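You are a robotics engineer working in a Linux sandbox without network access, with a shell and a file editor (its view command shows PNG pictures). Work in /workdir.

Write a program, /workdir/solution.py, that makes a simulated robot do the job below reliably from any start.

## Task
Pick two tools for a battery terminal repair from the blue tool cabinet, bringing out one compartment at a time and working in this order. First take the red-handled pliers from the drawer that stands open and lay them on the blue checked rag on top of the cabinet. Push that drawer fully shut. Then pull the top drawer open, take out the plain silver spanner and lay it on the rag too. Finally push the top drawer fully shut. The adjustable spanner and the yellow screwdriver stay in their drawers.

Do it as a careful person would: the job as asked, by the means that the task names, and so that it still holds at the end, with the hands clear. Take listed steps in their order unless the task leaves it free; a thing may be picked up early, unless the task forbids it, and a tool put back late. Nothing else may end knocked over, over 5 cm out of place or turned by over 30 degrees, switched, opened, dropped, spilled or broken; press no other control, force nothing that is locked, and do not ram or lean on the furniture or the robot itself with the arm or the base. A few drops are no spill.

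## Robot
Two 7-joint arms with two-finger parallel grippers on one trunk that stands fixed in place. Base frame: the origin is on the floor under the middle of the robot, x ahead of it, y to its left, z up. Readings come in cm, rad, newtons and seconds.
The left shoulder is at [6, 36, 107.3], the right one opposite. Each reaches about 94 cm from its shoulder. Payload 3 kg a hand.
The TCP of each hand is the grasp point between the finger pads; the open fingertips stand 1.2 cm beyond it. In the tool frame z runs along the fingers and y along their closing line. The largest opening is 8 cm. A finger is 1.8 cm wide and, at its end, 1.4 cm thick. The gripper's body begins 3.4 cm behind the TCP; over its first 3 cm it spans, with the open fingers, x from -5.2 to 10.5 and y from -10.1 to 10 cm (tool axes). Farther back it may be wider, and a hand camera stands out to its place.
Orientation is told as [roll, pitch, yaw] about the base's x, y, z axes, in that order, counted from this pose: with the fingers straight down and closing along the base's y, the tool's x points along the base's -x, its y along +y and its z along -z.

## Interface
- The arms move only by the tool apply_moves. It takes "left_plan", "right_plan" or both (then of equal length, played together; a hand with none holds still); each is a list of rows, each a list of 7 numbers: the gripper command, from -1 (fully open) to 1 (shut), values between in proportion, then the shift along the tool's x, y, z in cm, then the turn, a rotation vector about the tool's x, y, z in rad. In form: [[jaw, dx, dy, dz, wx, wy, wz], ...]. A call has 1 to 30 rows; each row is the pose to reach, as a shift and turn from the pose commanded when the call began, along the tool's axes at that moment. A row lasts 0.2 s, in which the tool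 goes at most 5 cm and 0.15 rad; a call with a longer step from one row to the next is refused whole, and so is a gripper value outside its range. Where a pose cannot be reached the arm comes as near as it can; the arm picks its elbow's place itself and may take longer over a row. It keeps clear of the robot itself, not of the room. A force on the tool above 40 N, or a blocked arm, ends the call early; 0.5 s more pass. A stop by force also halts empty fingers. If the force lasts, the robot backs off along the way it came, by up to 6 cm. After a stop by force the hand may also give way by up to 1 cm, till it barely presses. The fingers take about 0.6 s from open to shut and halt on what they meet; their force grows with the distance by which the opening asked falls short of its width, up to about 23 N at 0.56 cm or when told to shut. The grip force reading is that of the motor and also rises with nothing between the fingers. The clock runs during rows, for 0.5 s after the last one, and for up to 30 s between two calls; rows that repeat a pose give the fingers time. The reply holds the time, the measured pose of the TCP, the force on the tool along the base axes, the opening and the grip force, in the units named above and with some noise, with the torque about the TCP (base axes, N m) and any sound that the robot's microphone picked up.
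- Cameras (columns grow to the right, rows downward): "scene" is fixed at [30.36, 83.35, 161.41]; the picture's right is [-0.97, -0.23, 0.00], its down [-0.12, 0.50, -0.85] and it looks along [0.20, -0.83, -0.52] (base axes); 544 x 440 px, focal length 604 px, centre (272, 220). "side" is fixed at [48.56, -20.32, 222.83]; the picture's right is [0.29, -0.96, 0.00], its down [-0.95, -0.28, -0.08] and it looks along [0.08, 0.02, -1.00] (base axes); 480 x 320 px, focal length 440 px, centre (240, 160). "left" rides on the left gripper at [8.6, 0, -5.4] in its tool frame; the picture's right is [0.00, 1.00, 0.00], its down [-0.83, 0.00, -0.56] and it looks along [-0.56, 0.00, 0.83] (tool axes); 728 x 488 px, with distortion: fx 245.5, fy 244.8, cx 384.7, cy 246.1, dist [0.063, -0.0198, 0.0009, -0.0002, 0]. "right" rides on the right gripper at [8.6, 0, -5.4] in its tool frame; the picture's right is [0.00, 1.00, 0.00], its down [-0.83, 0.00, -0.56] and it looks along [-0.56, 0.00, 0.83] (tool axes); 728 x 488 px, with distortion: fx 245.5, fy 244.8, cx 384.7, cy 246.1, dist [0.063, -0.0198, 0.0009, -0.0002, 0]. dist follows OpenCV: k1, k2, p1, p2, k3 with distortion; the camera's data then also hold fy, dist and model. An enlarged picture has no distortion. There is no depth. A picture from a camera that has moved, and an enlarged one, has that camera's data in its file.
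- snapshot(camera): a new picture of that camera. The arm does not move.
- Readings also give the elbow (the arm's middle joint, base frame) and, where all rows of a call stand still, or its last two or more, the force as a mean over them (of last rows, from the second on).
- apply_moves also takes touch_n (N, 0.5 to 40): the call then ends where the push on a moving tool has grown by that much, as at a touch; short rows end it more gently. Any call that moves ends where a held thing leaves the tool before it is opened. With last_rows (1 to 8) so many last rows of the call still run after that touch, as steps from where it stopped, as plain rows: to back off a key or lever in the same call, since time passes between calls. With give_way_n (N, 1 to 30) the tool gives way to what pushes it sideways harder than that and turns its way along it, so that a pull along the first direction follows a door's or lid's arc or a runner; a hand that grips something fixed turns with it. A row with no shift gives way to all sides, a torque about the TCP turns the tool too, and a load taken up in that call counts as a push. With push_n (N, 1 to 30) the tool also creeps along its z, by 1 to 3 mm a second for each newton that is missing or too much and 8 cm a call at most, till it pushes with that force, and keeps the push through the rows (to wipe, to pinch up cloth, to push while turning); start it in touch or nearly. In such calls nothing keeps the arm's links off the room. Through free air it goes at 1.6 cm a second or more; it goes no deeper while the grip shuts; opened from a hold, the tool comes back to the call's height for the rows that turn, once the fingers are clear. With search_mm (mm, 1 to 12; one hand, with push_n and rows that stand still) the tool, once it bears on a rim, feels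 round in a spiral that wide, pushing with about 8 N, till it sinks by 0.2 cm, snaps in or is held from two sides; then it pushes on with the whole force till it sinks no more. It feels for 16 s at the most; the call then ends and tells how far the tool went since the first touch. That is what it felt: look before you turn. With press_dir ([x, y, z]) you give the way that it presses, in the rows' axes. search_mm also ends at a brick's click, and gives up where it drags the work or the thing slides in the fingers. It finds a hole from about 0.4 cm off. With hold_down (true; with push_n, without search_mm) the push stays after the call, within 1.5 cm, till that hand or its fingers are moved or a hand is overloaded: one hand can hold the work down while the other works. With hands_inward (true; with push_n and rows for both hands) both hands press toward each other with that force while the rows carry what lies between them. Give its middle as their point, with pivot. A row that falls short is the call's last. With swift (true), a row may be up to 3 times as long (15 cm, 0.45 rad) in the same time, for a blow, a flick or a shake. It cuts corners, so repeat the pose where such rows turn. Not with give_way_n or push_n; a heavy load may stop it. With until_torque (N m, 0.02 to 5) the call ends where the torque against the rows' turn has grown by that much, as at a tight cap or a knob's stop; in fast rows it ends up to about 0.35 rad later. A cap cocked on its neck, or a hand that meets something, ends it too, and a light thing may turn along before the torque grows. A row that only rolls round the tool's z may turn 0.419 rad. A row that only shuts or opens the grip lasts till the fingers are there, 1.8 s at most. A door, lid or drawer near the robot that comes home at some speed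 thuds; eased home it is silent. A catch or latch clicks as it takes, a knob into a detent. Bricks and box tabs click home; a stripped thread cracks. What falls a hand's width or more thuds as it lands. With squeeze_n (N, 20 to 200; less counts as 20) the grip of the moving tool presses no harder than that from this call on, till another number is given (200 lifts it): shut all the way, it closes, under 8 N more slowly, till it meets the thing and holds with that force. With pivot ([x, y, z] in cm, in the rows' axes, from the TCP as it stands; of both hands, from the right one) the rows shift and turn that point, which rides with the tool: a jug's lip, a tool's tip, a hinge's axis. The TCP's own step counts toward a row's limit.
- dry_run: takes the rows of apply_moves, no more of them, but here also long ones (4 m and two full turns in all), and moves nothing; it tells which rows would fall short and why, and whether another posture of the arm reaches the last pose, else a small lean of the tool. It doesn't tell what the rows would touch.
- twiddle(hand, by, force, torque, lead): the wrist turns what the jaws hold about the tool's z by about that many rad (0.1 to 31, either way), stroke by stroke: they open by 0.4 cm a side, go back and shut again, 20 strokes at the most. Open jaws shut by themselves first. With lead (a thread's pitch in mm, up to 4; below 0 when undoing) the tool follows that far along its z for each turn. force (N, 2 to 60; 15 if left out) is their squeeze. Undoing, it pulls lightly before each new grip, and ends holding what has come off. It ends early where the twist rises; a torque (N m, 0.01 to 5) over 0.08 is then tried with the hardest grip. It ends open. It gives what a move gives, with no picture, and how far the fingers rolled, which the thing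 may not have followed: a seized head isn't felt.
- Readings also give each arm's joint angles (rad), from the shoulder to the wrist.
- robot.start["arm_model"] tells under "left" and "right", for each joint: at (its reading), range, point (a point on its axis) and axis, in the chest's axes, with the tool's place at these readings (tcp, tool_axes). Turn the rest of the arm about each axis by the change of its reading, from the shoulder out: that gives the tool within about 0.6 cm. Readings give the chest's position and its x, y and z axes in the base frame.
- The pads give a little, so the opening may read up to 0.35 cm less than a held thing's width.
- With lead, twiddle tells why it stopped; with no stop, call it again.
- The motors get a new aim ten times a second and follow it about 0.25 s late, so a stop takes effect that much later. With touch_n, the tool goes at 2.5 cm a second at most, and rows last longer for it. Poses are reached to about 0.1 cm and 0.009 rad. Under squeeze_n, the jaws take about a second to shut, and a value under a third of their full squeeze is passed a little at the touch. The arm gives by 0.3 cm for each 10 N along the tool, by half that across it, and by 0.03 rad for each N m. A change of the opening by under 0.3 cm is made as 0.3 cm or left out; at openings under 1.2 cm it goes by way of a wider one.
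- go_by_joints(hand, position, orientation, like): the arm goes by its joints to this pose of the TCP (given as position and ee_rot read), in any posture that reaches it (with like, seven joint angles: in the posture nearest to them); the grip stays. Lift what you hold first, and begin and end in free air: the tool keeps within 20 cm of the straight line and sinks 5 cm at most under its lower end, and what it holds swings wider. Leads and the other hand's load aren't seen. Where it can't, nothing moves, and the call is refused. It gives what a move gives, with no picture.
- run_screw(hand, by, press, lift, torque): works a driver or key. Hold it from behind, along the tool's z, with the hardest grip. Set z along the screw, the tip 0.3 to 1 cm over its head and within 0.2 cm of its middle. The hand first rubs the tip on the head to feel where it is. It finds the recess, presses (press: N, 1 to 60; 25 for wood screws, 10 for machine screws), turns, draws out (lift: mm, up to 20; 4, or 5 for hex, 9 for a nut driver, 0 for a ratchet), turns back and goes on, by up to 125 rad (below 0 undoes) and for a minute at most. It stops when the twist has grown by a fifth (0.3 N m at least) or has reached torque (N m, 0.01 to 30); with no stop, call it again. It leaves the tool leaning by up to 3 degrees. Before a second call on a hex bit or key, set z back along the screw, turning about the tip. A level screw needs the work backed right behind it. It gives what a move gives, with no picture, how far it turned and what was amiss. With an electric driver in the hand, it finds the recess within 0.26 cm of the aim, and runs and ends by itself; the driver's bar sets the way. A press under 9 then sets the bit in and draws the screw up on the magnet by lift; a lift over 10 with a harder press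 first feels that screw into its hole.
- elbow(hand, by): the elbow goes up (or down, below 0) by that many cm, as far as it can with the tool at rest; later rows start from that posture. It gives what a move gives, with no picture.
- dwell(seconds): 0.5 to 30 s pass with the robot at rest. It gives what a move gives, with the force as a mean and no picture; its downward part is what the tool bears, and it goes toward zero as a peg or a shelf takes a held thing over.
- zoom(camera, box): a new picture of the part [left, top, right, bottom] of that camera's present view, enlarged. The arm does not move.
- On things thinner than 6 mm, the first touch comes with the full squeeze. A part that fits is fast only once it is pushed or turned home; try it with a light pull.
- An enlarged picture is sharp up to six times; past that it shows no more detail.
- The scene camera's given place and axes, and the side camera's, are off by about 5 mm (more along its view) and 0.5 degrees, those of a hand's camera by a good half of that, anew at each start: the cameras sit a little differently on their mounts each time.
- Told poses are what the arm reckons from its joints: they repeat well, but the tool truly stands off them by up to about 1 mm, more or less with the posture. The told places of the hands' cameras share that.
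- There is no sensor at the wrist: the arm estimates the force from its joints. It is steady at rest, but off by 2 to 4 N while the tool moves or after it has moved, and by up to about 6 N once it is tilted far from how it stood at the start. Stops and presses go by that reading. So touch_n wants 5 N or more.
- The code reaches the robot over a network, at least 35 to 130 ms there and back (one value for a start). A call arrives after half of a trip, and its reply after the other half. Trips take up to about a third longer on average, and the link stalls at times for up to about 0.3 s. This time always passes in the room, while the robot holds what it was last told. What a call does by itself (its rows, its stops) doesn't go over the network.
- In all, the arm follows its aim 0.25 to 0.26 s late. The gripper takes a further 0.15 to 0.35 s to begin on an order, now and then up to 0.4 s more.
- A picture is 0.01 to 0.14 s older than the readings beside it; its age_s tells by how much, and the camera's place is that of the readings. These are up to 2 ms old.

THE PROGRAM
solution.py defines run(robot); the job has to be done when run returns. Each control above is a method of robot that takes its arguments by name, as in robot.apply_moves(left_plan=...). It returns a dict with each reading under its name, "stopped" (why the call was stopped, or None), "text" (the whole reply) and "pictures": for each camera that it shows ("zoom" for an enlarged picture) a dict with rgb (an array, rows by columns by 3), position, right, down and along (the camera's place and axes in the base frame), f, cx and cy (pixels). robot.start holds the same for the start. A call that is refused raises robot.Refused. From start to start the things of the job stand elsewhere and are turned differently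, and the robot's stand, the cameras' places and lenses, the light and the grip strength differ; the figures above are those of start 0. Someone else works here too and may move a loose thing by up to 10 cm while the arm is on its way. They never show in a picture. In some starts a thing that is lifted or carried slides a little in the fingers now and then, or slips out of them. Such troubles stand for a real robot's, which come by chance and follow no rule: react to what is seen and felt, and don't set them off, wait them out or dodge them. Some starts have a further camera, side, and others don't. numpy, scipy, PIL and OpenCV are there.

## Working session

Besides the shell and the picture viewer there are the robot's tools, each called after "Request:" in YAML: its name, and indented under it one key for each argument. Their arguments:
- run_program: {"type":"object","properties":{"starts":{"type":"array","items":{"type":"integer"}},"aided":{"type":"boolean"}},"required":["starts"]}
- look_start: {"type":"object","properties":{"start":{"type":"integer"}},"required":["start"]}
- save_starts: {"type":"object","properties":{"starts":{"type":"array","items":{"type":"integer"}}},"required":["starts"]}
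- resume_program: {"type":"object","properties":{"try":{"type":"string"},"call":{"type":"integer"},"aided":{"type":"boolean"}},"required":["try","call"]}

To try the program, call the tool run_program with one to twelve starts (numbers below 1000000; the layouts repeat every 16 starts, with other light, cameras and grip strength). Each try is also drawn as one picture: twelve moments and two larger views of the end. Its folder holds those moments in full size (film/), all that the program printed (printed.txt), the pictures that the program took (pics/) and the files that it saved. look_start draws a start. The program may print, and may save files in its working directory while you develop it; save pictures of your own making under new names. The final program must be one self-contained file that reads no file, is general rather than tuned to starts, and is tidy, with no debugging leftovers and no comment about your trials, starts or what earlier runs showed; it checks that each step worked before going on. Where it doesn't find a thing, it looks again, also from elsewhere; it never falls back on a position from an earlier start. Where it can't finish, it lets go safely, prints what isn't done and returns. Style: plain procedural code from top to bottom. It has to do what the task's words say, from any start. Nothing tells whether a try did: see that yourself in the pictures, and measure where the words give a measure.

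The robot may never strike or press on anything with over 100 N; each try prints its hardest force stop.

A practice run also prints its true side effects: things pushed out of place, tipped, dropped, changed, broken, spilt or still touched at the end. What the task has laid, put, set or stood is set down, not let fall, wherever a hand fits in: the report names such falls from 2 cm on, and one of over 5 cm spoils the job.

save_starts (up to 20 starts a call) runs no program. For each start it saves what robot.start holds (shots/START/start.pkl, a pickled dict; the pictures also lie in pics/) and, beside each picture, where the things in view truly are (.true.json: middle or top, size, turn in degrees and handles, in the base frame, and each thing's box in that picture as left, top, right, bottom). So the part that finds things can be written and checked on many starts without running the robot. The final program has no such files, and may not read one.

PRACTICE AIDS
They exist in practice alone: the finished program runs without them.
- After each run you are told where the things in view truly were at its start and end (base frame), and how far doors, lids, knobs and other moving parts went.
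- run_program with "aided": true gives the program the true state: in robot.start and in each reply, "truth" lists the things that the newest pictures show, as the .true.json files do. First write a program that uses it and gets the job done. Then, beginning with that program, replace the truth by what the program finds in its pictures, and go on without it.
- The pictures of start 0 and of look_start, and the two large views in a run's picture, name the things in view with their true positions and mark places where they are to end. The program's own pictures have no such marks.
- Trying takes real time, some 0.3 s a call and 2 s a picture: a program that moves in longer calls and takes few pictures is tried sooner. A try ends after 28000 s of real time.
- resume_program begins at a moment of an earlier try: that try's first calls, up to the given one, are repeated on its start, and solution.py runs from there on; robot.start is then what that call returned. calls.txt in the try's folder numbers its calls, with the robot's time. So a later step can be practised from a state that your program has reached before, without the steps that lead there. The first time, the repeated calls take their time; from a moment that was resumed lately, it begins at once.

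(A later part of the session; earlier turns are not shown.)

View /workdir/tmp/m.png

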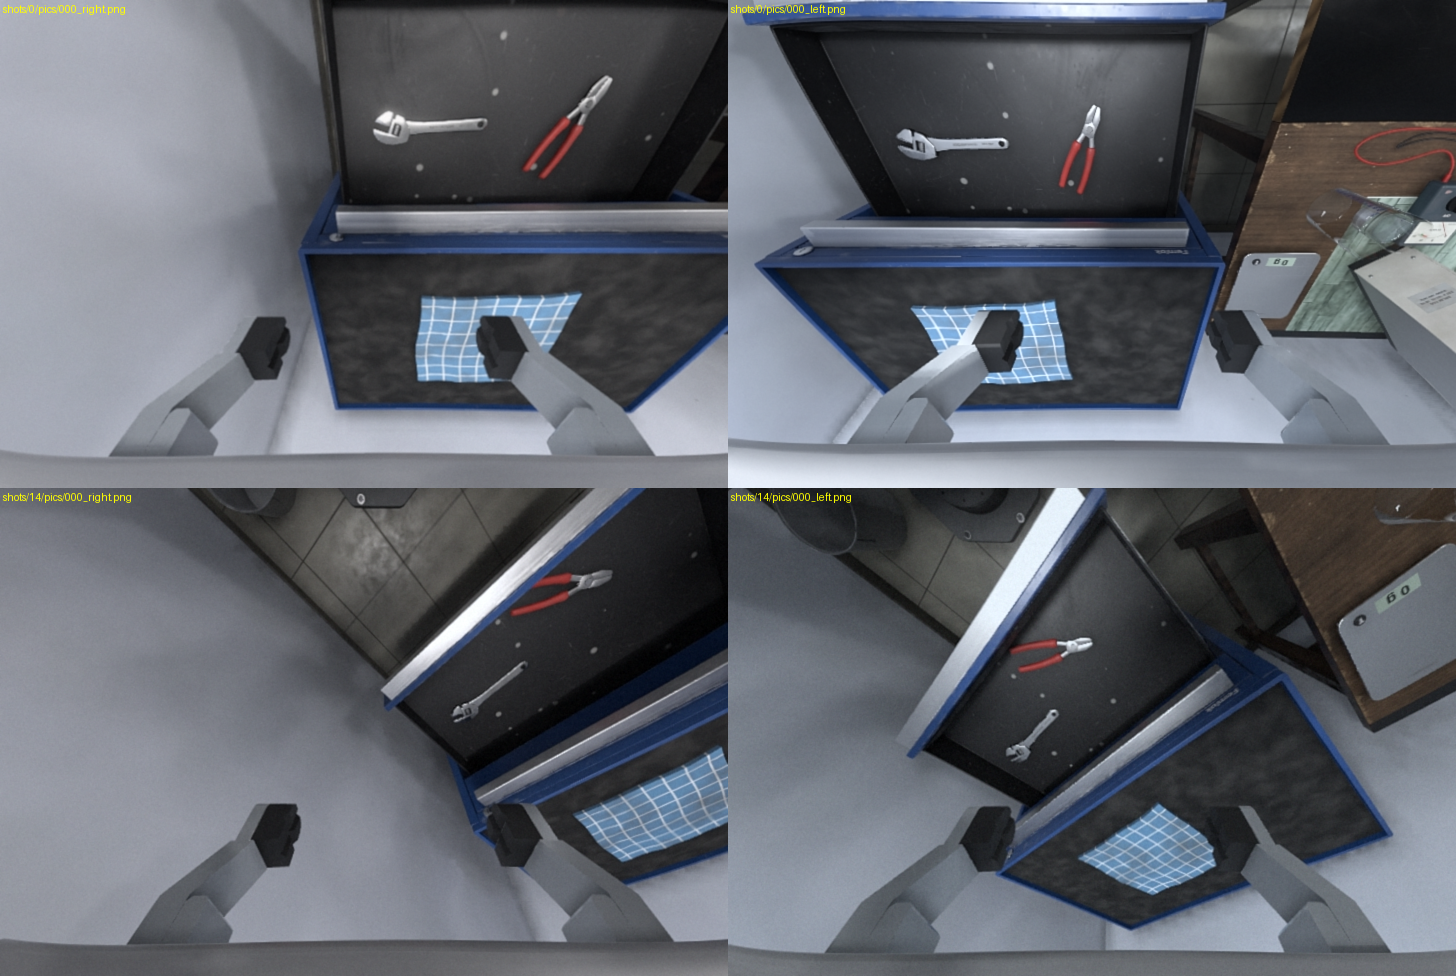

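```bash
cd /workdir && cat src/1_model.py src/2_see.py
```

```text
"""Bring the pliers and the spanner from the tool cabinet onto the rag, one drawer at a time.

Lengths are in cm and angles in rad. Once the cabinet is found, all places are in its own frame:
x runs into the cabinet, y to the left and z up, from the floor under the middle of a shut handle.
The dict `job` carries the robot, its last readings and all that has been seen so far.
"""
from itertools import product

import cv2
import numpy as np
from scipy.optimize import least_squares
from scipy.spatial.transform import Rotation

# The cabinet. Drawer 0 is the top one and drawer 1 the one under it.
LIP_X, FRONT_X, BACK_X, HALF_WIDTH = -0.2, 3.2, 49.0, 34.0
MAT_Z, RAG_Z, RIM_Z, RIM = 95.9, 96.45, 96.9, 0.82
HANDLE_Z, FLOOR_Z = (92.85, 82.05), (83.75, 72.95)
HANDLE_HALF, LIP_HEIGHT, PANEL, DRAWER_HALF, WIDE_OPEN = 29.1, 2.6, 1.6, 29.4, 36.5
DRAWER_NAME = ("top drawer", "second drawer")
TOP = "top of the cabinet"
RAG_HALF = 12.0

# Each tool in its own frame, u along it. "paint" lists strokes (u0, v0, u1, v1, radius) by colour;
# "grips" lists (u, width there, cost), the cost growing with the distance from the balance point.
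TOOLS = {
    "pliers": dict(
        half=(8.7, 2.7), height=1.7,
        grips=[(0.3, 4.7, 0), (-1.8, 5.1, 0.2), (4.8, 2.5, 0.8), (-4.0, 5.4, 0.9), (-6.5, 5.4, 2.0)],
        paint=dict(red=[(-7.8, s * 2.05, -3.5, s * 2.05, 0.65) for s in (-1, 1)]
                   + [(-3.5, s * 2.05, 1.0, s * 1.55, 0.65) for s in (-1, 1)],
                   steel=[(4.2, 0, 7.6, 0, 1.15)])),
    "spanner": dict(
        half=(8.8, 1.5), height=1.0,
        grips=[(0.3, 1.3, 0), (-2.0, 1.2, 0.2), (2.5, 1.4, 0.2), (-4.2, 1.2, 0.7), (4.2, 1.5, 0.7)],
        paint=dict(steel=[(-6.4, 0, 3.0, 0, 0.6), (3.0, 0, 6.2, 0, 0.75)]
                   + [(6.9, s * 0.8, 8.1, s * 1.0, 0.5) for s in (-1, 1)]
                   + [(-7.2, s * 0.7, -8.1, s * 0.7, 0.25) for s in (-1, 1)])),
    "adjustable spanner": dict(
        half=(10.4, 2.8), height=1.6, paint=dict(steel=[(-9.4, 0, 4.0, 0, 1.0), (6.2, 0, 7.5, 0, 2.4)])),
    "screwdriver": dict(
        half=(10.7, 1.8), height=3.2,
        paint=dict(yellow=[(-10.0, -0.9, -10.0, 0.9, 0.7), (-1.3, -0.2, -1.3, 0.2, 1.25)],
                   steel=[(0.5, 0, 8.8, 0, 0.3)])),
}
STAYS_IN = ("screwdriver", "adjustable spanner")

# The robot. Boxes are (x0, x1, y0, y1, z0, z1); those of its stand are in the base frame.
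HANDS = ("right", "left")
DOWN = np.diag([-1.0, 1.0, -1.0])
STAND = np.array([(-23, 18, -53, 53, 0, 74), (-18, -10, -4, 4, 0, 200),
                  (-9, 14, 28, 44, 74, 114), (-9, 14, -44, -28, 74, 114)], float)
ARM_LENGTH, WRIST_BACK, WRIST_SIDE = 71.7, 20.7, 8.8
ARM_BALLS = 10
CAMERA_AT = np.array([8.7, 0.0, -5.4])
CAMERA_SLANT = 0.597
FULL_WIDTH = 8.0
LIKELY_POSTURES = (-1.5, -1.0, -1.2, 1.0, -2.2, 0.6, -3.3), (1.5, 1.0, 1.2, 2.7, 2.2, 2.8, 1.8)
QUARTERS = np.arange(4) * np.pi / 2
CARRY_HEIGHT = 3.5
STOPOVER = 6.0
GOOD_FIT = 0.5
LEAST_GAP = 0.3
SHUT_WITHIN = 0.9


# ---------------------------------------------------------------- geometry

def turn(axis, angle):
    """Rotation matrices about a unit axis, one for each angle."""
    k = np.cross(np.eye(3), axis)
    angle = np.asarray(angle, float)[..., None, None]
    return np.eye(3) + np.sin(angle) * k + (1 - np.cos(angle)) * (k @ k)


def yawed(angle):
    return turn((0, 0, 1), angle)


def wrap(angle):
    return (angle + np.pi) % (2 * np.pi) - np.pi


def attitude(heading, tilt, spin):
    """Tool axes with the fingers tilted from straight down toward a heading and spun about their own line.
    The camera trails with no spin and leads with half a turn."""
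    return Rotation.from_euler("zyz", (spin, -tilt, heading)).as_matrix() @ DOWN


def station(position, axes):
    """A pose as one array: the tool's three axes and then the TCP, as columns."""
    return np.column_stack([axes, position])


def shifted(pose, shift):
    return station(pose[:, 3] + shift, pose[:, :3])


def steps_between(start, end, length, angle):
    """Even steps from one pose up to another, of at most this length and angle; also for stacks of poses."""
    shift = end[..., 3:] - start[..., 3:]
    twist = Rotation.from_matrix(end[..., :3] @ np.swapaxes(start[..., :3], -1, -2)).as_rotvec()
    count = int(max(np.linalg.norm(shift, axis=-2).max() / length, np.linalg.norm(twist, axis=-1).max() / angle)) + 1
    return [np.concatenate([Rotation.from_rotvec(twist * part).as_matrix() @ start[..., :3],
                            start[..., 3:] + shift * part], -1) for part in np.arange(1, count + 1) / count]


def leading_tip(axes, way):
    """From the TCP to the spot of the shut fingertips that stands out most along a direction."""
    return axes @ ((0.9, 1.3, 1.2) * np.clip(8 * (np.asarray(way, float) @ axes), (-1, -1, 1), 1))


def outline(name, place):
    """Points (x, y) round a tool that lies at a place (x, y, yaw)."""
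    u, v = TOOLS[name]["half"]
    points = np.array(list(product(np.linspace(-u, u, 7), (-v, v))))
    return place[:2] + points @ yawed(place[2])[:2, :2].T


def to_base(job, points):
    return np.asarray(points, float) @ job["axes"].T + job["origin"]


def to_cabinet(job, points):
    return (np.asarray(points, float) - job["origin"]) @ job["axes"]


def surface(where):
    return RAG_Z if where == TOP else FLOOR_Z[where]


def room_boxes(opened):
    """The cabinet with its drawers out by these lengths, the two walls and the bench with its things."""
    boxes = [(FRONT_X, BACK_X, -HALF_WIDTH, HALF_WIDTH, HANDLE_Z[0], MAT_Z),
             (FRONT_X, FRONT_X + RIM, -HALF_WIDTH, HALF_WIDTH, HANDLE_Z[0], RIM_Z),
             (FRONT_X, BACK_X, DRAWER_HALF, HALF_WIDTH, 0, RIM_Z),
             (FRONT_X, BACK_X, -HALF_WIDTH, -DRAWER_HALF, 0, RIM_Z),
             (LIP_X, BACK_X, -HALF_WIDTH, HALF_WIDTH, 0, FLOOR_Z[1] - 1.4),
             (-150, 70, -70, -45, 0, 250), (50.5, 70, -70, 150, 0, 250),
             (-45, 50, 43, 150, 0, 80), (-5, 50, 48, 150, 0, 105)]
    for out, high, floor in zip(opened, HANDLE_Z, FLOOR_Z):
        front, low = FRONT_X - out, floor - 1.3
        boxes += [(LIP_X - out, front, -HANDLE_HALF, HANDLE_HALF, high - LIP_HEIGHT, high),
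                  (front, front + PANEL, -31.3, 31.3, low, high + 0.1),
                  (front, 5, DRAWER_HALF, 30.5, low, high - 2.1),
                  (front, 5, -30.5, -DRAWER_HALF, low, high - 2.1),
                  (front, front + 41, -30, 30, low, floor)]
    return np.array(boxes, float)


def obstacles(job, opened):
    """The room's boxes, and a row of small ones over each tool that is to be left alone."""
    boxes = list(room_boxes(opened))
    for name, (where, place) in job["lying"].items():
        (u, v), floor = TOOLS[name]["half"], surface(where)
        for along in np.linspace(v - u, u - v, 7):
            x, y = place[0] + along * np.cos(place[2]), place[1] + along * np.sin(place[2])
            boxes.append((x - v, x + v, y - v, y + v, floor, floor + TOOLS[name]["height"] + 0.6))
    return np.array(boxes)


def box_gap(points, boxes):
    """Distance of each point from the nearest box, below zero inside one."""
    x, y, z = np.moveaxis(points, -1, 0).astype(np.float32)
    gap = np.full(x.shape, 99, np.float32)
    for x0, x1, y0, y1, z0, z1 in boxes.astype(np.float32):
        d = np.maximum(x0 - x, x - x1), np.maximum(y0 - y, y - y1), np.maximum(z0 - z, z - z1)
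        outside = np.sqrt(sum(np.maximum(k, 0) ** 2 for k in d))
        gap = np.minimum(gap, outside + np.minimum(np.maximum(np.maximum(d[0], d[1]), d[2]), 0))
    return gap


def ball_gap(points, balls):
    """Distance of each point from the nearest of the balls (x, y, z, radius)."""
    gap = np.full(points.shape[:-1], 99.0)
    for ball in balls:
        gap = np.minimum(gap, np.linalg.norm(points - ball[:3], axis=-1) - ball[3])
    return gap


# ---------------------------------------------------------------- the arm's model

def forward(job, hand, q):
    """TCP, tool axes, and a point and the axis of each joint, for each row of joint angles."""
    model = job["model"][hand]
    rot, shift = job["axes"].T[None], to_cabinet(job, job["chest"])[None]
    points, axes = [], []
    for j in range(7):
        axis, point = np.array(model["axis"][j]), np.array(model["point"][j])
        axis = axis / np.linalg.norm(axis)
        at = rot @ point + shift
        rot = rot @ turn(axis, q[:, j] - model["at"][j])
        shift = at - rot @ point
        points.append(rot @ point + shift)
        axes.append(rot @ axis)
    tool = rot @ Rotation.from_matrix(model["tool_axes"]).as_matrix()
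    return rot @ model["tcp"] + shift, tool, np.stack(points, 1), np.stack(axes, 1)


def joint_range(job, hand):
    """The joints' limits, less a margin; the elbow also keeps short of full stretch."""
    low, high = np.array(job["model"][hand]["range"]).T
    low[3] = 0.45
    return low + 0.13, high - 0.13


def inverse(job, hand, poses, q, steps):
    """Joint angles near q that reach the poses, and by how much each one misses."""
    low, high = joint_range(job, hand)
    for step in range(steps + 1):
        tcp, tool, points, hinges = forward(job, hand, q)
        twist = Rotation.from_matrix(poses[..., :3] @ tool.transpose(0, 2, 1)).as_rotvec()
        error = np.concatenate([(poses[..., 3] - tcp) / 30, twist], 1)[..., None]
        miss = 30 * np.linalg.norm(error, axis=(1, 2))
        if step == steps or miss.max() < 0.02:
            return q, miss
        jacobian = np.concatenate([np.cross(hinges, tcp[:, None] - points) / 30, hinges], 2)
        pull = (jacobian @ error)[..., 0]
        jacobian[((q <= low) & (pull < 0)) | ((q >= high) & (pull > 0))] = 0
        damped = jacobian.transpose(0, 2, 1) @ jacobian + 0.002 * np.eye(6)
        change = (jacobian @ np.linalg.solve(damped, error))[..., 0]
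        q = np.clip(q + change / np.maximum(1, abs(change).max(1, keepdims=True) / 0.4), low, high)


def shoulder(job, hand):
    return to_cabinet(job, job["chest"] + job["model"][hand]["point"][1])


def within_reach(job, hand, poses):
    """For each pose, whether the wrist would lie within the arm's length."""
    span = poses[..., 3] - WRIST_BACK * poses[..., 2] - shoulder(job, hand)
    along = np.sum(span * poses[..., 2], -1)
    across = np.sqrt(np.sum(span ** 2, -1) - along ** 2)
    return np.hypot(along, across - WRIST_SIDE) < ARM_LENGTH


def hand_balls(width):
    """Balls in the tool frame that cover wrist, gripper and camera. The fingers' ones come last and
    stop short of the tips, so that a touch that is meant does not count as a collision."""
    balls = [(x, y, -4.6, 1.2) for x in (-0.9, 0.9) for y in np.linspace(-8.9, 8.9, 9)]
    balls += [(0, y, -7.8, 2.8) for y in np.linspace(-7.5, 7.5, 5)] + [(0, y, -12.5, 3.5) for y in (-6.8, 6.8)]
    balls += [(-4.2, y, z, 1.25) for y in (-1, 1) for z in (-5.8, -6.9)] + [(9.3, 0, -6.5, 2.0), (6, 0, -8, 1.2)]
    balls += [(0, 0, z, 4.8) for z in (-14, -17.5, -21, -24.5)]
    balls += [(0, s * (width / 2 + out), z, 1.0) for out, z in ((1.6, -2.8), (0.9, -1.0)) for s in (-1, 1)]
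    return np.array(balls, float)


def robot_balls(job, hand, q, carried):
    """Centres and radii of the balls that cover one arm's links and, after them, the carried ones."""
    tcp, tool, points, hinges = forward(job, hand, q)
    root, upper, elbow, wrist = points[:, 1], points[:, 2], points[:, 3], points[:, 5]
    forearm = 38.4 * hinges[:, 4] * np.sign(np.sum(hinges[:, 4] * (wrist - elbow), 1, keepdims=True))
    links = [root + part * (upper - root) for part in (0.5, 0.8)]
    links += [elbow + side * hinges[:, 3] for side in (-6, 6)]
    links += [wrist - part * forearm for part in (0.85, 0.6)]
    links += [wrist - part * forearm + side * hinges[:, 5] for part in (0.3, 0) for side in (-6.5, 6.5)]
    centres = np.concatenate([np.stack(links, 1), tcp[:, None] + carried[..., :3] @ tool.transpose(0, 2, 1)], 1)
    return centres, np.r_[7, 7, 6.5, 6.5, 6.5, 6.5, 5, 5, 5.5, 5.5, carried[:, 3]]


def joints(job, hand):
    return np.array(job["now"][hand + "_joint angles"], float)


def hand_pose(job, hand):
    axes = Rotation.from_euler("xyz", job["now"][hand + "_ee_rot"]).as_matrix() @ DOWN
    return station(to_cabinet(job, job["now"][hand + "_position"]), job["axes"].T @ axes)


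def standing_balls(job, hand):
    """The balls (x, y, z, radius) of an arm as it stands now, with its fingertips."""
    width = job["now"][hand + "_width"]
    tips = [(0, s * (width / 2 + 0.7), 0.3, 1.2) for s in (-1, 1)]
    centres, radii = robot_balls(job, hand, joints(job, hand)[None], np.r_[hand_balls(width), tips])
    return np.c_[centres[0], radii]


def other(hand):
    return HANDS[1 - HANDS.index(hand)]


def clearance(job, hand, q, boxes, width):
    """For each posture, the room left round the hand, or round the links less a margin for them."""
    centres, radii = robot_balls(job, hand, q.reshape(-1, 7), hand_balls(width))
    gap = box_gap(centres, boxes) - radii
    gap[:, :ARM_BALLS] -= 1.5
    own = np.minimum(box_gap(to_base(job, centres[:, 4:]), STAND),
                     ball_gap(centres[:, 4:], standing_balls(job, other(hand))[np.r_[:ARM_BALLS, 28:45]]))
    upper_arm = np.linalg.norm(centres[:, ARM_BALLS:, None] - centres[:, None, :2], axis=-1).min(2) - 7
    own[:, ARM_BALLS - 4:] = np.minimum(own[:, ARM_BALLS - 4:], upper_arm)
    return np.minimum(gap.min(1), (own - radii[4:]).min(1) - 1.5).reshape(q.shape[:-1])


# ---------------------------------------------------------------- seeing

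def project(view, points):
    """Pixels (column, row) of points, and whether each one lies in the picture."""
    x, y, depth = np.moveaxis((points - view["at"]) @ view["axes"], -1, 0)
    x, y = x / np.maximum(depth, 0.1), y / np.maximum(depth, 0.1)
    k1, k2, p1, p2, k3 = view.get("dist", np.zeros(5))
    r = x * x + y * y
    stretch = 1 + r * (k1 + r * (k2 + r * k3))
    column = view["cx"] + view["f"] * (x * stretch + 2 * p1 * x * y + p2 * (r + 2 * x * x))
    row = view["cy"] + view.get("fy", view["f"]) * (y * stretch + p1 * (r + 2 * y * y) + 2 * p2 * x * y)
    rows, columns = view["rgb"].shape[:2]
    inside = (depth > 1) & (r < 3) & (column > 2) & (column < columns - 2) & (row > 2) & (row < rows - 2)
    return np.stack([column, row], -1) - 0.5, inside


def sample(image, pixels):
    pixels = np.clip(pixels, -1e4, 1e4).astype(np.float32)
    return cv2.remap(image, pixels[..., 0], pixels[..., 1], cv2.INTER_LINEAR)


def make_view(job, camera, picture):
    """A picture with its camera's corrected place in the cabinet's frame, and the arms as they stood."""
    axes = job["axes"].T @ np.array([picture["right"], picture["down"], picture["along"]], float).T
    at = to_cabinet(job, picture["position"])
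    error = job["mount"].get(camera, np.zeros(6))
    balls = np.concatenate([standing_balls(job, hand) for hand in HANDS])
    balls = balls[np.linalg.norm(balls[:, :3] - at, axis=1) > balls[:, 3] + 2.8]
    return dict(picture, camera=camera, rgb=np.asarray(picture["rgb"], np.float32), balls=balls,
                at=at + axes @ error[:3], axes=axes @ Rotation.from_rotvec(error[3:]).as_matrix())


def take_view(job, camera):
    return make_view(job, camera, job["robot"].snapshot(camera=camera)["pictures"][camera])


def in_sight(view, points, boxes):
    """Whether each point is in the picture and hidden neither by a box nor by an arm."""
    rays = (points - view["at"]).astype(np.float32)
    length = np.linalg.norm(rays, axis=-1)
    rays = rays / length[..., None] + 1e-9
    clear = project(view, points)[1]
    for box in boxes:
        a, b = (box[0::2] - view["at"]) / rays, (box[1::2] - view["at"]) / rays
        enter, leave = np.minimum(a, b).max(-1), np.maximum(a, b).min(-1)
        clear &= (enter > leave) | (leave < 0) | (enter > length - 0.3)
    for ball in view["balls"]:
        along = rays @ (ball[:3] - view["at"])
        beside = np.sum((ball[:3] - view["at"]) ** 2) - along ** 2
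        clear &= (along < 0) | (along > length) | (beside > (ball[3] + 0.6) ** 2)
    return clear


def top_view(view, bounds, z, scale, boxes):
    """The picture laid out on a level plane, rows along x and columns along y, and what of it is seen."""
    x, y = np.meshgrid(np.arange(*bounds[:2], 1 / scale), np.arange(*bounds[2:], 1 / scale), indexing="ij")
    points = np.stack([x, y, np.full(x.shape, z)], -1)
    return sample(view["rgb"], project(view, points)[0]), in_sight(view, points, boxes), points


def ramp(value, low, high):
    return np.clip((value - low) / (high - low), 0, 1)


def blueness(rgb):
    return (rgb[..., 2] - rgb[..., 0]) / (rgb[..., 2] + rgb[..., 0] + 30)


def match(layers, kernels_at, angles, scale, bounds):
    """The place (x, y, angle) at which the turned kernels best fit the layers, and the fit there."""
    best = (-np.inf, None)
    for angle in angles:
        fit = sum(cv2.filter2D(layer.astype(np.float32), -1, kernel.astype(np.float32), borderType=cv2.BORDER_CONSTANT)
                  for layer, kernel in zip(layers, kernels_at(angle)))
        row, column = np.unravel_index(fit.argmax(), fit.shape)
        if fit[row, column] > best[0]:
            best = (float(fit[row, column]), np.array([bounds[0] + row / scale, bounds[2] + column / scale, angle]))
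    return best[1], best[0]


def kernel_grid(reach, scale, angle):
    """The coordinates, along and across a turned shape, of a square kernel's cells."""
    steps = np.arange(-round(reach * scale), round(reach * scale) + 1) / scale
    x, y = np.meshgrid(steps, steps, indexing="ij")
    return x * np.cos(angle) + y * np.sin(angle), y * np.cos(angle) - x * np.sin(angle)


def contrast_kernel(distance, band):
    """Weights that give a shape's inside less a band round it, from the signed distance to its outline."""
    inside, around = ramp(distance, 0.1, -0.1), ramp(distance, 0.1, 0.3) * (distance < band)
    return inside / inside.sum() - around / around.sum()


def rough_cabinet(job, pictures):
    """The cabinet's (x, y, yaw) in the base frame from its dark top, its blue rim and the top handle."""
    bounds, middle = (-10, 160, -130, 130), (FRONT_X + BACK_X) / 2
    layers = [0, 0, 0]
    for camera, picture in pictures.items():
        view = make_view(job, camera, picture)
        rgb, seen, _ = top_view(view, bounds, RIM_Z, 1, [])
        blue, bright = ramp(blueness(rgb), 0.1, 0.25), ramp(rgb.mean(-1), 80, 120)
        layers[0] += seen * (np.maximum(1 - bright, blue) - 0.7)
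        layers[1] += seen * blue * (1 - bright)
        rgb, seen, _ = top_view(view, bounds, HANDLE_Z[0], 1, [])
        layers[2] += seen * ramp(rgb.mean(-1), 60, 110)

    def kernels_at(angle):
        u, v = kernel_grid(42, 1, angle)
        edge = np.maximum(abs(u) - (BACK_X - middle), abs(v) - HALF_WIDTH)
        mat, rim, within = edge < -2, ramp(abs(edge + 0.3), 1.5, 0.5), abs(edge + 3) < 1
        handle = np.maximum(abs(u + middle - 1) - 2, abs(v) - HANDLE_HALF) < 0
        return mat / mat.sum(), 2 * (rim / rim.sum() - within / within.sum()), 0.3 * handle / handle.sum()

    (x, y, yaw), _ = match(layers, kernels_at, np.radians(np.arange(-100, 101, 2)), 1, bounds)
    return np.array([x - middle * np.cos(yaw), y - middle * np.sin(yaw), yaw])


def rim_edges(at):
    """Points on the borders of the blue rim and of the top handle, as a camera at this place sees them,
    each with a step toward its blue side."""
    sides = [((-1, 0), -FRONT_X), ((1, 0), BACK_X), ((0, -1), HALF_WIDTH), ((0, 1), HALF_WIDTH)]
    points, steps = [], []
    for (nx, ny), far in sides:
        out = np.array([nx, ny, 0.0])
        line = np.outer(np.linspace(-28, 28, 24), (0, 1, 0)) if nx else np.outer(np.linspace(7, 44, 16), (1, 0, 0))
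        borders = [(far - RIM, MAT_Z if at @ out < far - RIM else RIM_Z, 1)]
        if at @ out < far:
            borders.append((far, RIM_Z, -1))
        elif nx < 0:
            borders.append((far, HANDLE_Z[0], -1))
        for offset, z, side in borders:
            points.append(line + offset * out + (0, 0, z))
            steps.append(np.tile(side * out, (len(line), 1)))
    return np.concatenate(points), np.concatenate(steps)


def measure_edges(view, search):
    """Rim points, the pixels at which their edges are found and the edges' normals in the picture."""
    points, steps = rim_edges(view["at"])
    pixels = project(view, points)[0]
    run = project(view, points + 0.1 * np.cross(steps, (0, 0, 1)))[0] - pixels
    normals = run[:, ::-1] * (1, -1) / (np.linalg.norm(run, axis=1, keepdims=True) + 1e-9)
    normals *= np.sign(np.sum(normals * (project(view, points + 0.1 * steps)[0] - pixels), 1))[:, None]
    offsets = np.arange(-search, search + 0.01, 0.2)
    lines = pixels[:, None] + normals[:, None] * offsets[:, None]
    rgb = cv2.GaussianBlur(view["rgb"], (0, 0), 0.7)
    blue = rgb[..., 2] - rgb[..., 0]
    rise = sample(blue, lines + 0.8 * normals[:, None]) - sample(blue, lines - 0.8 * normals[:, None])
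    best = rise.argmax(1)
    good = (rise.max(1) > 7) & (best > 0) & (best < len(offsets) - 1) & in_sight(view, points, [])
    return points[good], lines[np.arange(len(best)), best][good], normals[good]


def set_frame(job, place):
    job["origin"], job["axes"] = np.array([place[0], place[1], 0]), yawed(place[2])


def fit_cabinet(job, pictures):
    """Fits the cabinet's frame and each camera's small error to the pictures. Tells whether it held."""
    set_frame(job, np.zeros(3))
    job["mount"] = {}
    guess = np.r_[rough_cabinet(job, pictures), np.zeros(6 * len(pictures))]
    doubt = np.concatenate([np.repeat((0.3, 0.005) if camera in HANDS else (0.5, 0.009), 3) for camera in pictures])
    unit = np.r_[1, 1, 0.02, doubt]

    def adopt(values):
        set_frame(job, values[:3])
        job["mount"] = dict(zip(pictures, values[3:].reshape(-1, 6)))

    def misses(values):
        """Pixels by which the edges are missed if the cabinet and the cameras are shifted to these values."""
        result = []
        for view, edge, old, new in zip(views, edges, guess[3:].reshape(-1, 6), values[3:].reshape(-1, 6)):
            moved = dict(view, at=view["at"] + view["axes"] @ (new - old)[:3],
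                         axes=view["axes"] @ Rotation.from_rotvec((new - old)[3:]).as_matrix())
            points = to_cabinet(job, edge[0] @ yawed(values[2]).T + (values[0], values[1], 0))
            result.append(np.sum((project(moved, points)[0] - edge[1]) * edge[2], 1))
        return np.concatenate(result)

    for search in (12, 7, 4, 3):
        adopt(guess)
        views = [make_view(job, camera, picture) for camera, picture in pictures.items()]
        edges = [measure_edges(view, search) for view in views]
        if sum(len(edge[0]) for edge in edges) < 80:
            return False
        found = least_squares(lambda v: np.r_[np.arcsinh(2 * misses(v)) / 2, v[3:] / doubt], guess, x_scale=unit).x
        fitting = np.concatenate([edge[0] for edge in edges])[abs(misses(found)) < 1]
        guess = found
    adopt(guess)
    return len(fitting) > 80 and np.sum(abs(fitting[:, 1]) > 31) > 12 and np.sum(fitting[:, 0] < 5) > 20


def measure_drawer(job, views, drawer):
    """How far a drawer stands out, from the line where its bright handle meets the blue; None if unseen."""
    out = np.arange(-1, 39, 0.1)
    x, y = np.meshgrid(FRONT_X - out, np.linspace(-26, 26, 27), indexing="ij")
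    line = np.stack([x, y, np.full(x.shape, HANDLE_Z[drawer])], -1)
    above = room_boxes((job["opened"][0], 0))
    above = above[above[:, 4] > HANDLE_Z[drawer] - 0.1]
    votes, count = 0, 0
    for view in views:
        handle, behind = (sample(view["rgb"], project(view, line + (step, 0, 0))[0]) for step in (-0.6, 0.6))
        seen = in_sight(view, line + (0.4, 0, 0), above)
        step = ramp(blueness(behind) - blueness(handle), 0, 0.3) * ramp(handle[..., 0] - behind[..., 0], 0, 40)
        votes, count = votes + np.sum(step * seen, 1), count + np.sum(seen, 1)
    fit = votes / np.maximum(count, 12)
    if fit.max() < 0.25:
        return None
    near = abs(out - out[np.argmax(fit > max(0.22, 0.45 * fit.max()))] - 0.6) < 1.5
    weight = np.maximum(fit - 0.5 * fit[near].max(), 0) * near
    return max(0.0, float(out @ weight / weight.sum()))


def find_rag(job, views):
    """Updates the rag's (x, y, yaw) from the views. Tells whether enough of it was seen."""
    bounds, layer, count = (FRONT_X + RIM + 0.4, BACK_X - RIM - 0.4, -31.8, 31.8), 0, 0
    for view in views:
        rgb, seen, _ = top_view(view, bounds, RAG_Z, 2, [])
        cloth = ramp(cv2.blur(rgb[..., 2], (3, 3)), 70, 100) * ramp(cv2.blur(blueness(rgb), (5, 5)), 0.03, 0.1)
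        layer, count = layer + seen * (cloth - 0.5), count + seen

    def kernels_at(angle):
        u, v = kernel_grid(21, 2, angle)
        edge = np.maximum(abs(u), abs(v)) - RAG_HALF
        kernel = ramp(edge, 0.3, -0.3) * 2 - 1
        return [kernel * (edge < 3) / np.sum(edge < 0) * 2 / 1.56]

    place, fit = match([layer / np.maximum(count, 1)], kernels_at, np.radians(np.arange(-45, 45, 3)), 2, bounds)
    job["rag_fit"] = fit
    if fit > 0.55:
        job["rag"] = place
    return fit > 0.55


def on_rag(job, points):
    """By how much points lie inside the rag's edge."""
    local = (points[..., :2] - job["rag"][:2]) @ yawed(job["rag"][2])[:2, :2]
    return RAG_HALF - abs(local).max(-1)


def colour_layers(job, view, where, bounds, z, scale):
    """How red, yellow and steel-like a surface looks, from -0.5 to 0.5, and 0 where it is not seen."""
    rgb, seen, points = top_view(view, bounds, z, scale, room_boxes(job["opened"]))
    r, g, b = np.moveaxis(rgb, -1, 0)
    red = ramp((r - np.maximum(g, b)) / (r + 15), 0.15, 0.35)
    yellow = ramp((np.minimum(r, g) - b) / (r + 15), 0.15, 0.3)
    grey = rgb.mean(-1)
    cloth = on_rag(job, points) if where == TOP else np.full(grey.shape, -9.0)
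    bare = (seen & (cloth < -0.5)).astype(np.float32)
    filled = cv2.blur(np.minimum(grey, 110) * bare, (8 * scale,) * 2) / (cv2.blur(bare, (8 * scale,) * 2) + 1e-4)
    ground = cv2.medianBlur(np.where(bare > 0, grey, filled).astype(np.uint8), 8 * scale + 1)
    steel = ramp((grey + 12) / (ground + 12.0), 1.15, 1.6)
    if np.any(seen & (cloth > 0)):
        weave = cv2.medianBlur(blueness(rgb), 3)
        plain = ramp(weave / max(0.05, np.median(weave[seen & (cloth > 0)])), 0.7, 0.4)
        steel = np.where(cloth > -0.5, cv2.morphologyEx(plain, cv2.MORPH_OPEN, np.ones((3, 3))), steel)
        seen &= abs(cloth) > 0.6
    steel = steel * (1 - np.maximum(red, yellow))
    return {colour: seen * (layer - 0.5) for colour, layer in dict(red=red, yellow=yellow, steel=steel).items()}


def find_tool(job, views, name, where):
    """A tool's place (x, y, yaw) in a drawer or on the top, and how well it fits there, from 0 to 1."""
    tool, scale = TOOLS[name], 4
    if where == TOP:
        bounds, z = (FRONT_X + RIM + 0.3, BACK_X - RIM - 0.3, -32, 32), RAG_Z
    else:
        front = FRONT_X + PANEL - job["opened"][where]
        bounds, z = (front + 0.3, min(front + 39, 16), -DRAWER_HALF + 0.3, DRAWER_HALF - 0.3), FLOOR_Z[where]
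    seen = [colour_layers(job, view, where, bounds, z + 0.6 * tool["height"], scale) for view in views]
    layers = []
    for colour in tool["paint"]:
        stack = np.array([layer[colour] for layer in seen])
        layers.append(np.where(stack.max(0) > 0, stack.max(0), stack.min(0)))
    shares = (1.0,) if len(layers) == 1 else (0.75, 0.25)

    def kernels_at(angle):
        u, v = kernel_grid(tool["half"][0] + 1.5, scale, angle)
        kernels = []
        for share, strokes in zip(shares, tool["paint"].values()):
            distance = np.inf
            for u0, v0, u1, v1, radius in strokes:
                t = np.clip(((u - u0) * (u1 - u0) + (v - v0) * (v1 - v0)) / ((u1 - u0) ** 2 + (v1 - v0) ** 2), 0, 1)
                distance = np.minimum(distance, np.hypot(u - u0 - t * (u1 - u0), v - v0 - t * (v1 - v0)) - radius)
            kernels.append(share * contrast_kernel(distance, 1.3))
        return kernels

    place, _ = match(layers, kernels_at, np.radians(np.arange(0, 360, 4)), scale, bounds)
    return match(layers, kernels_at, place[2] + np.radians(np.arange(-3, 4)), scale, bounds)
```

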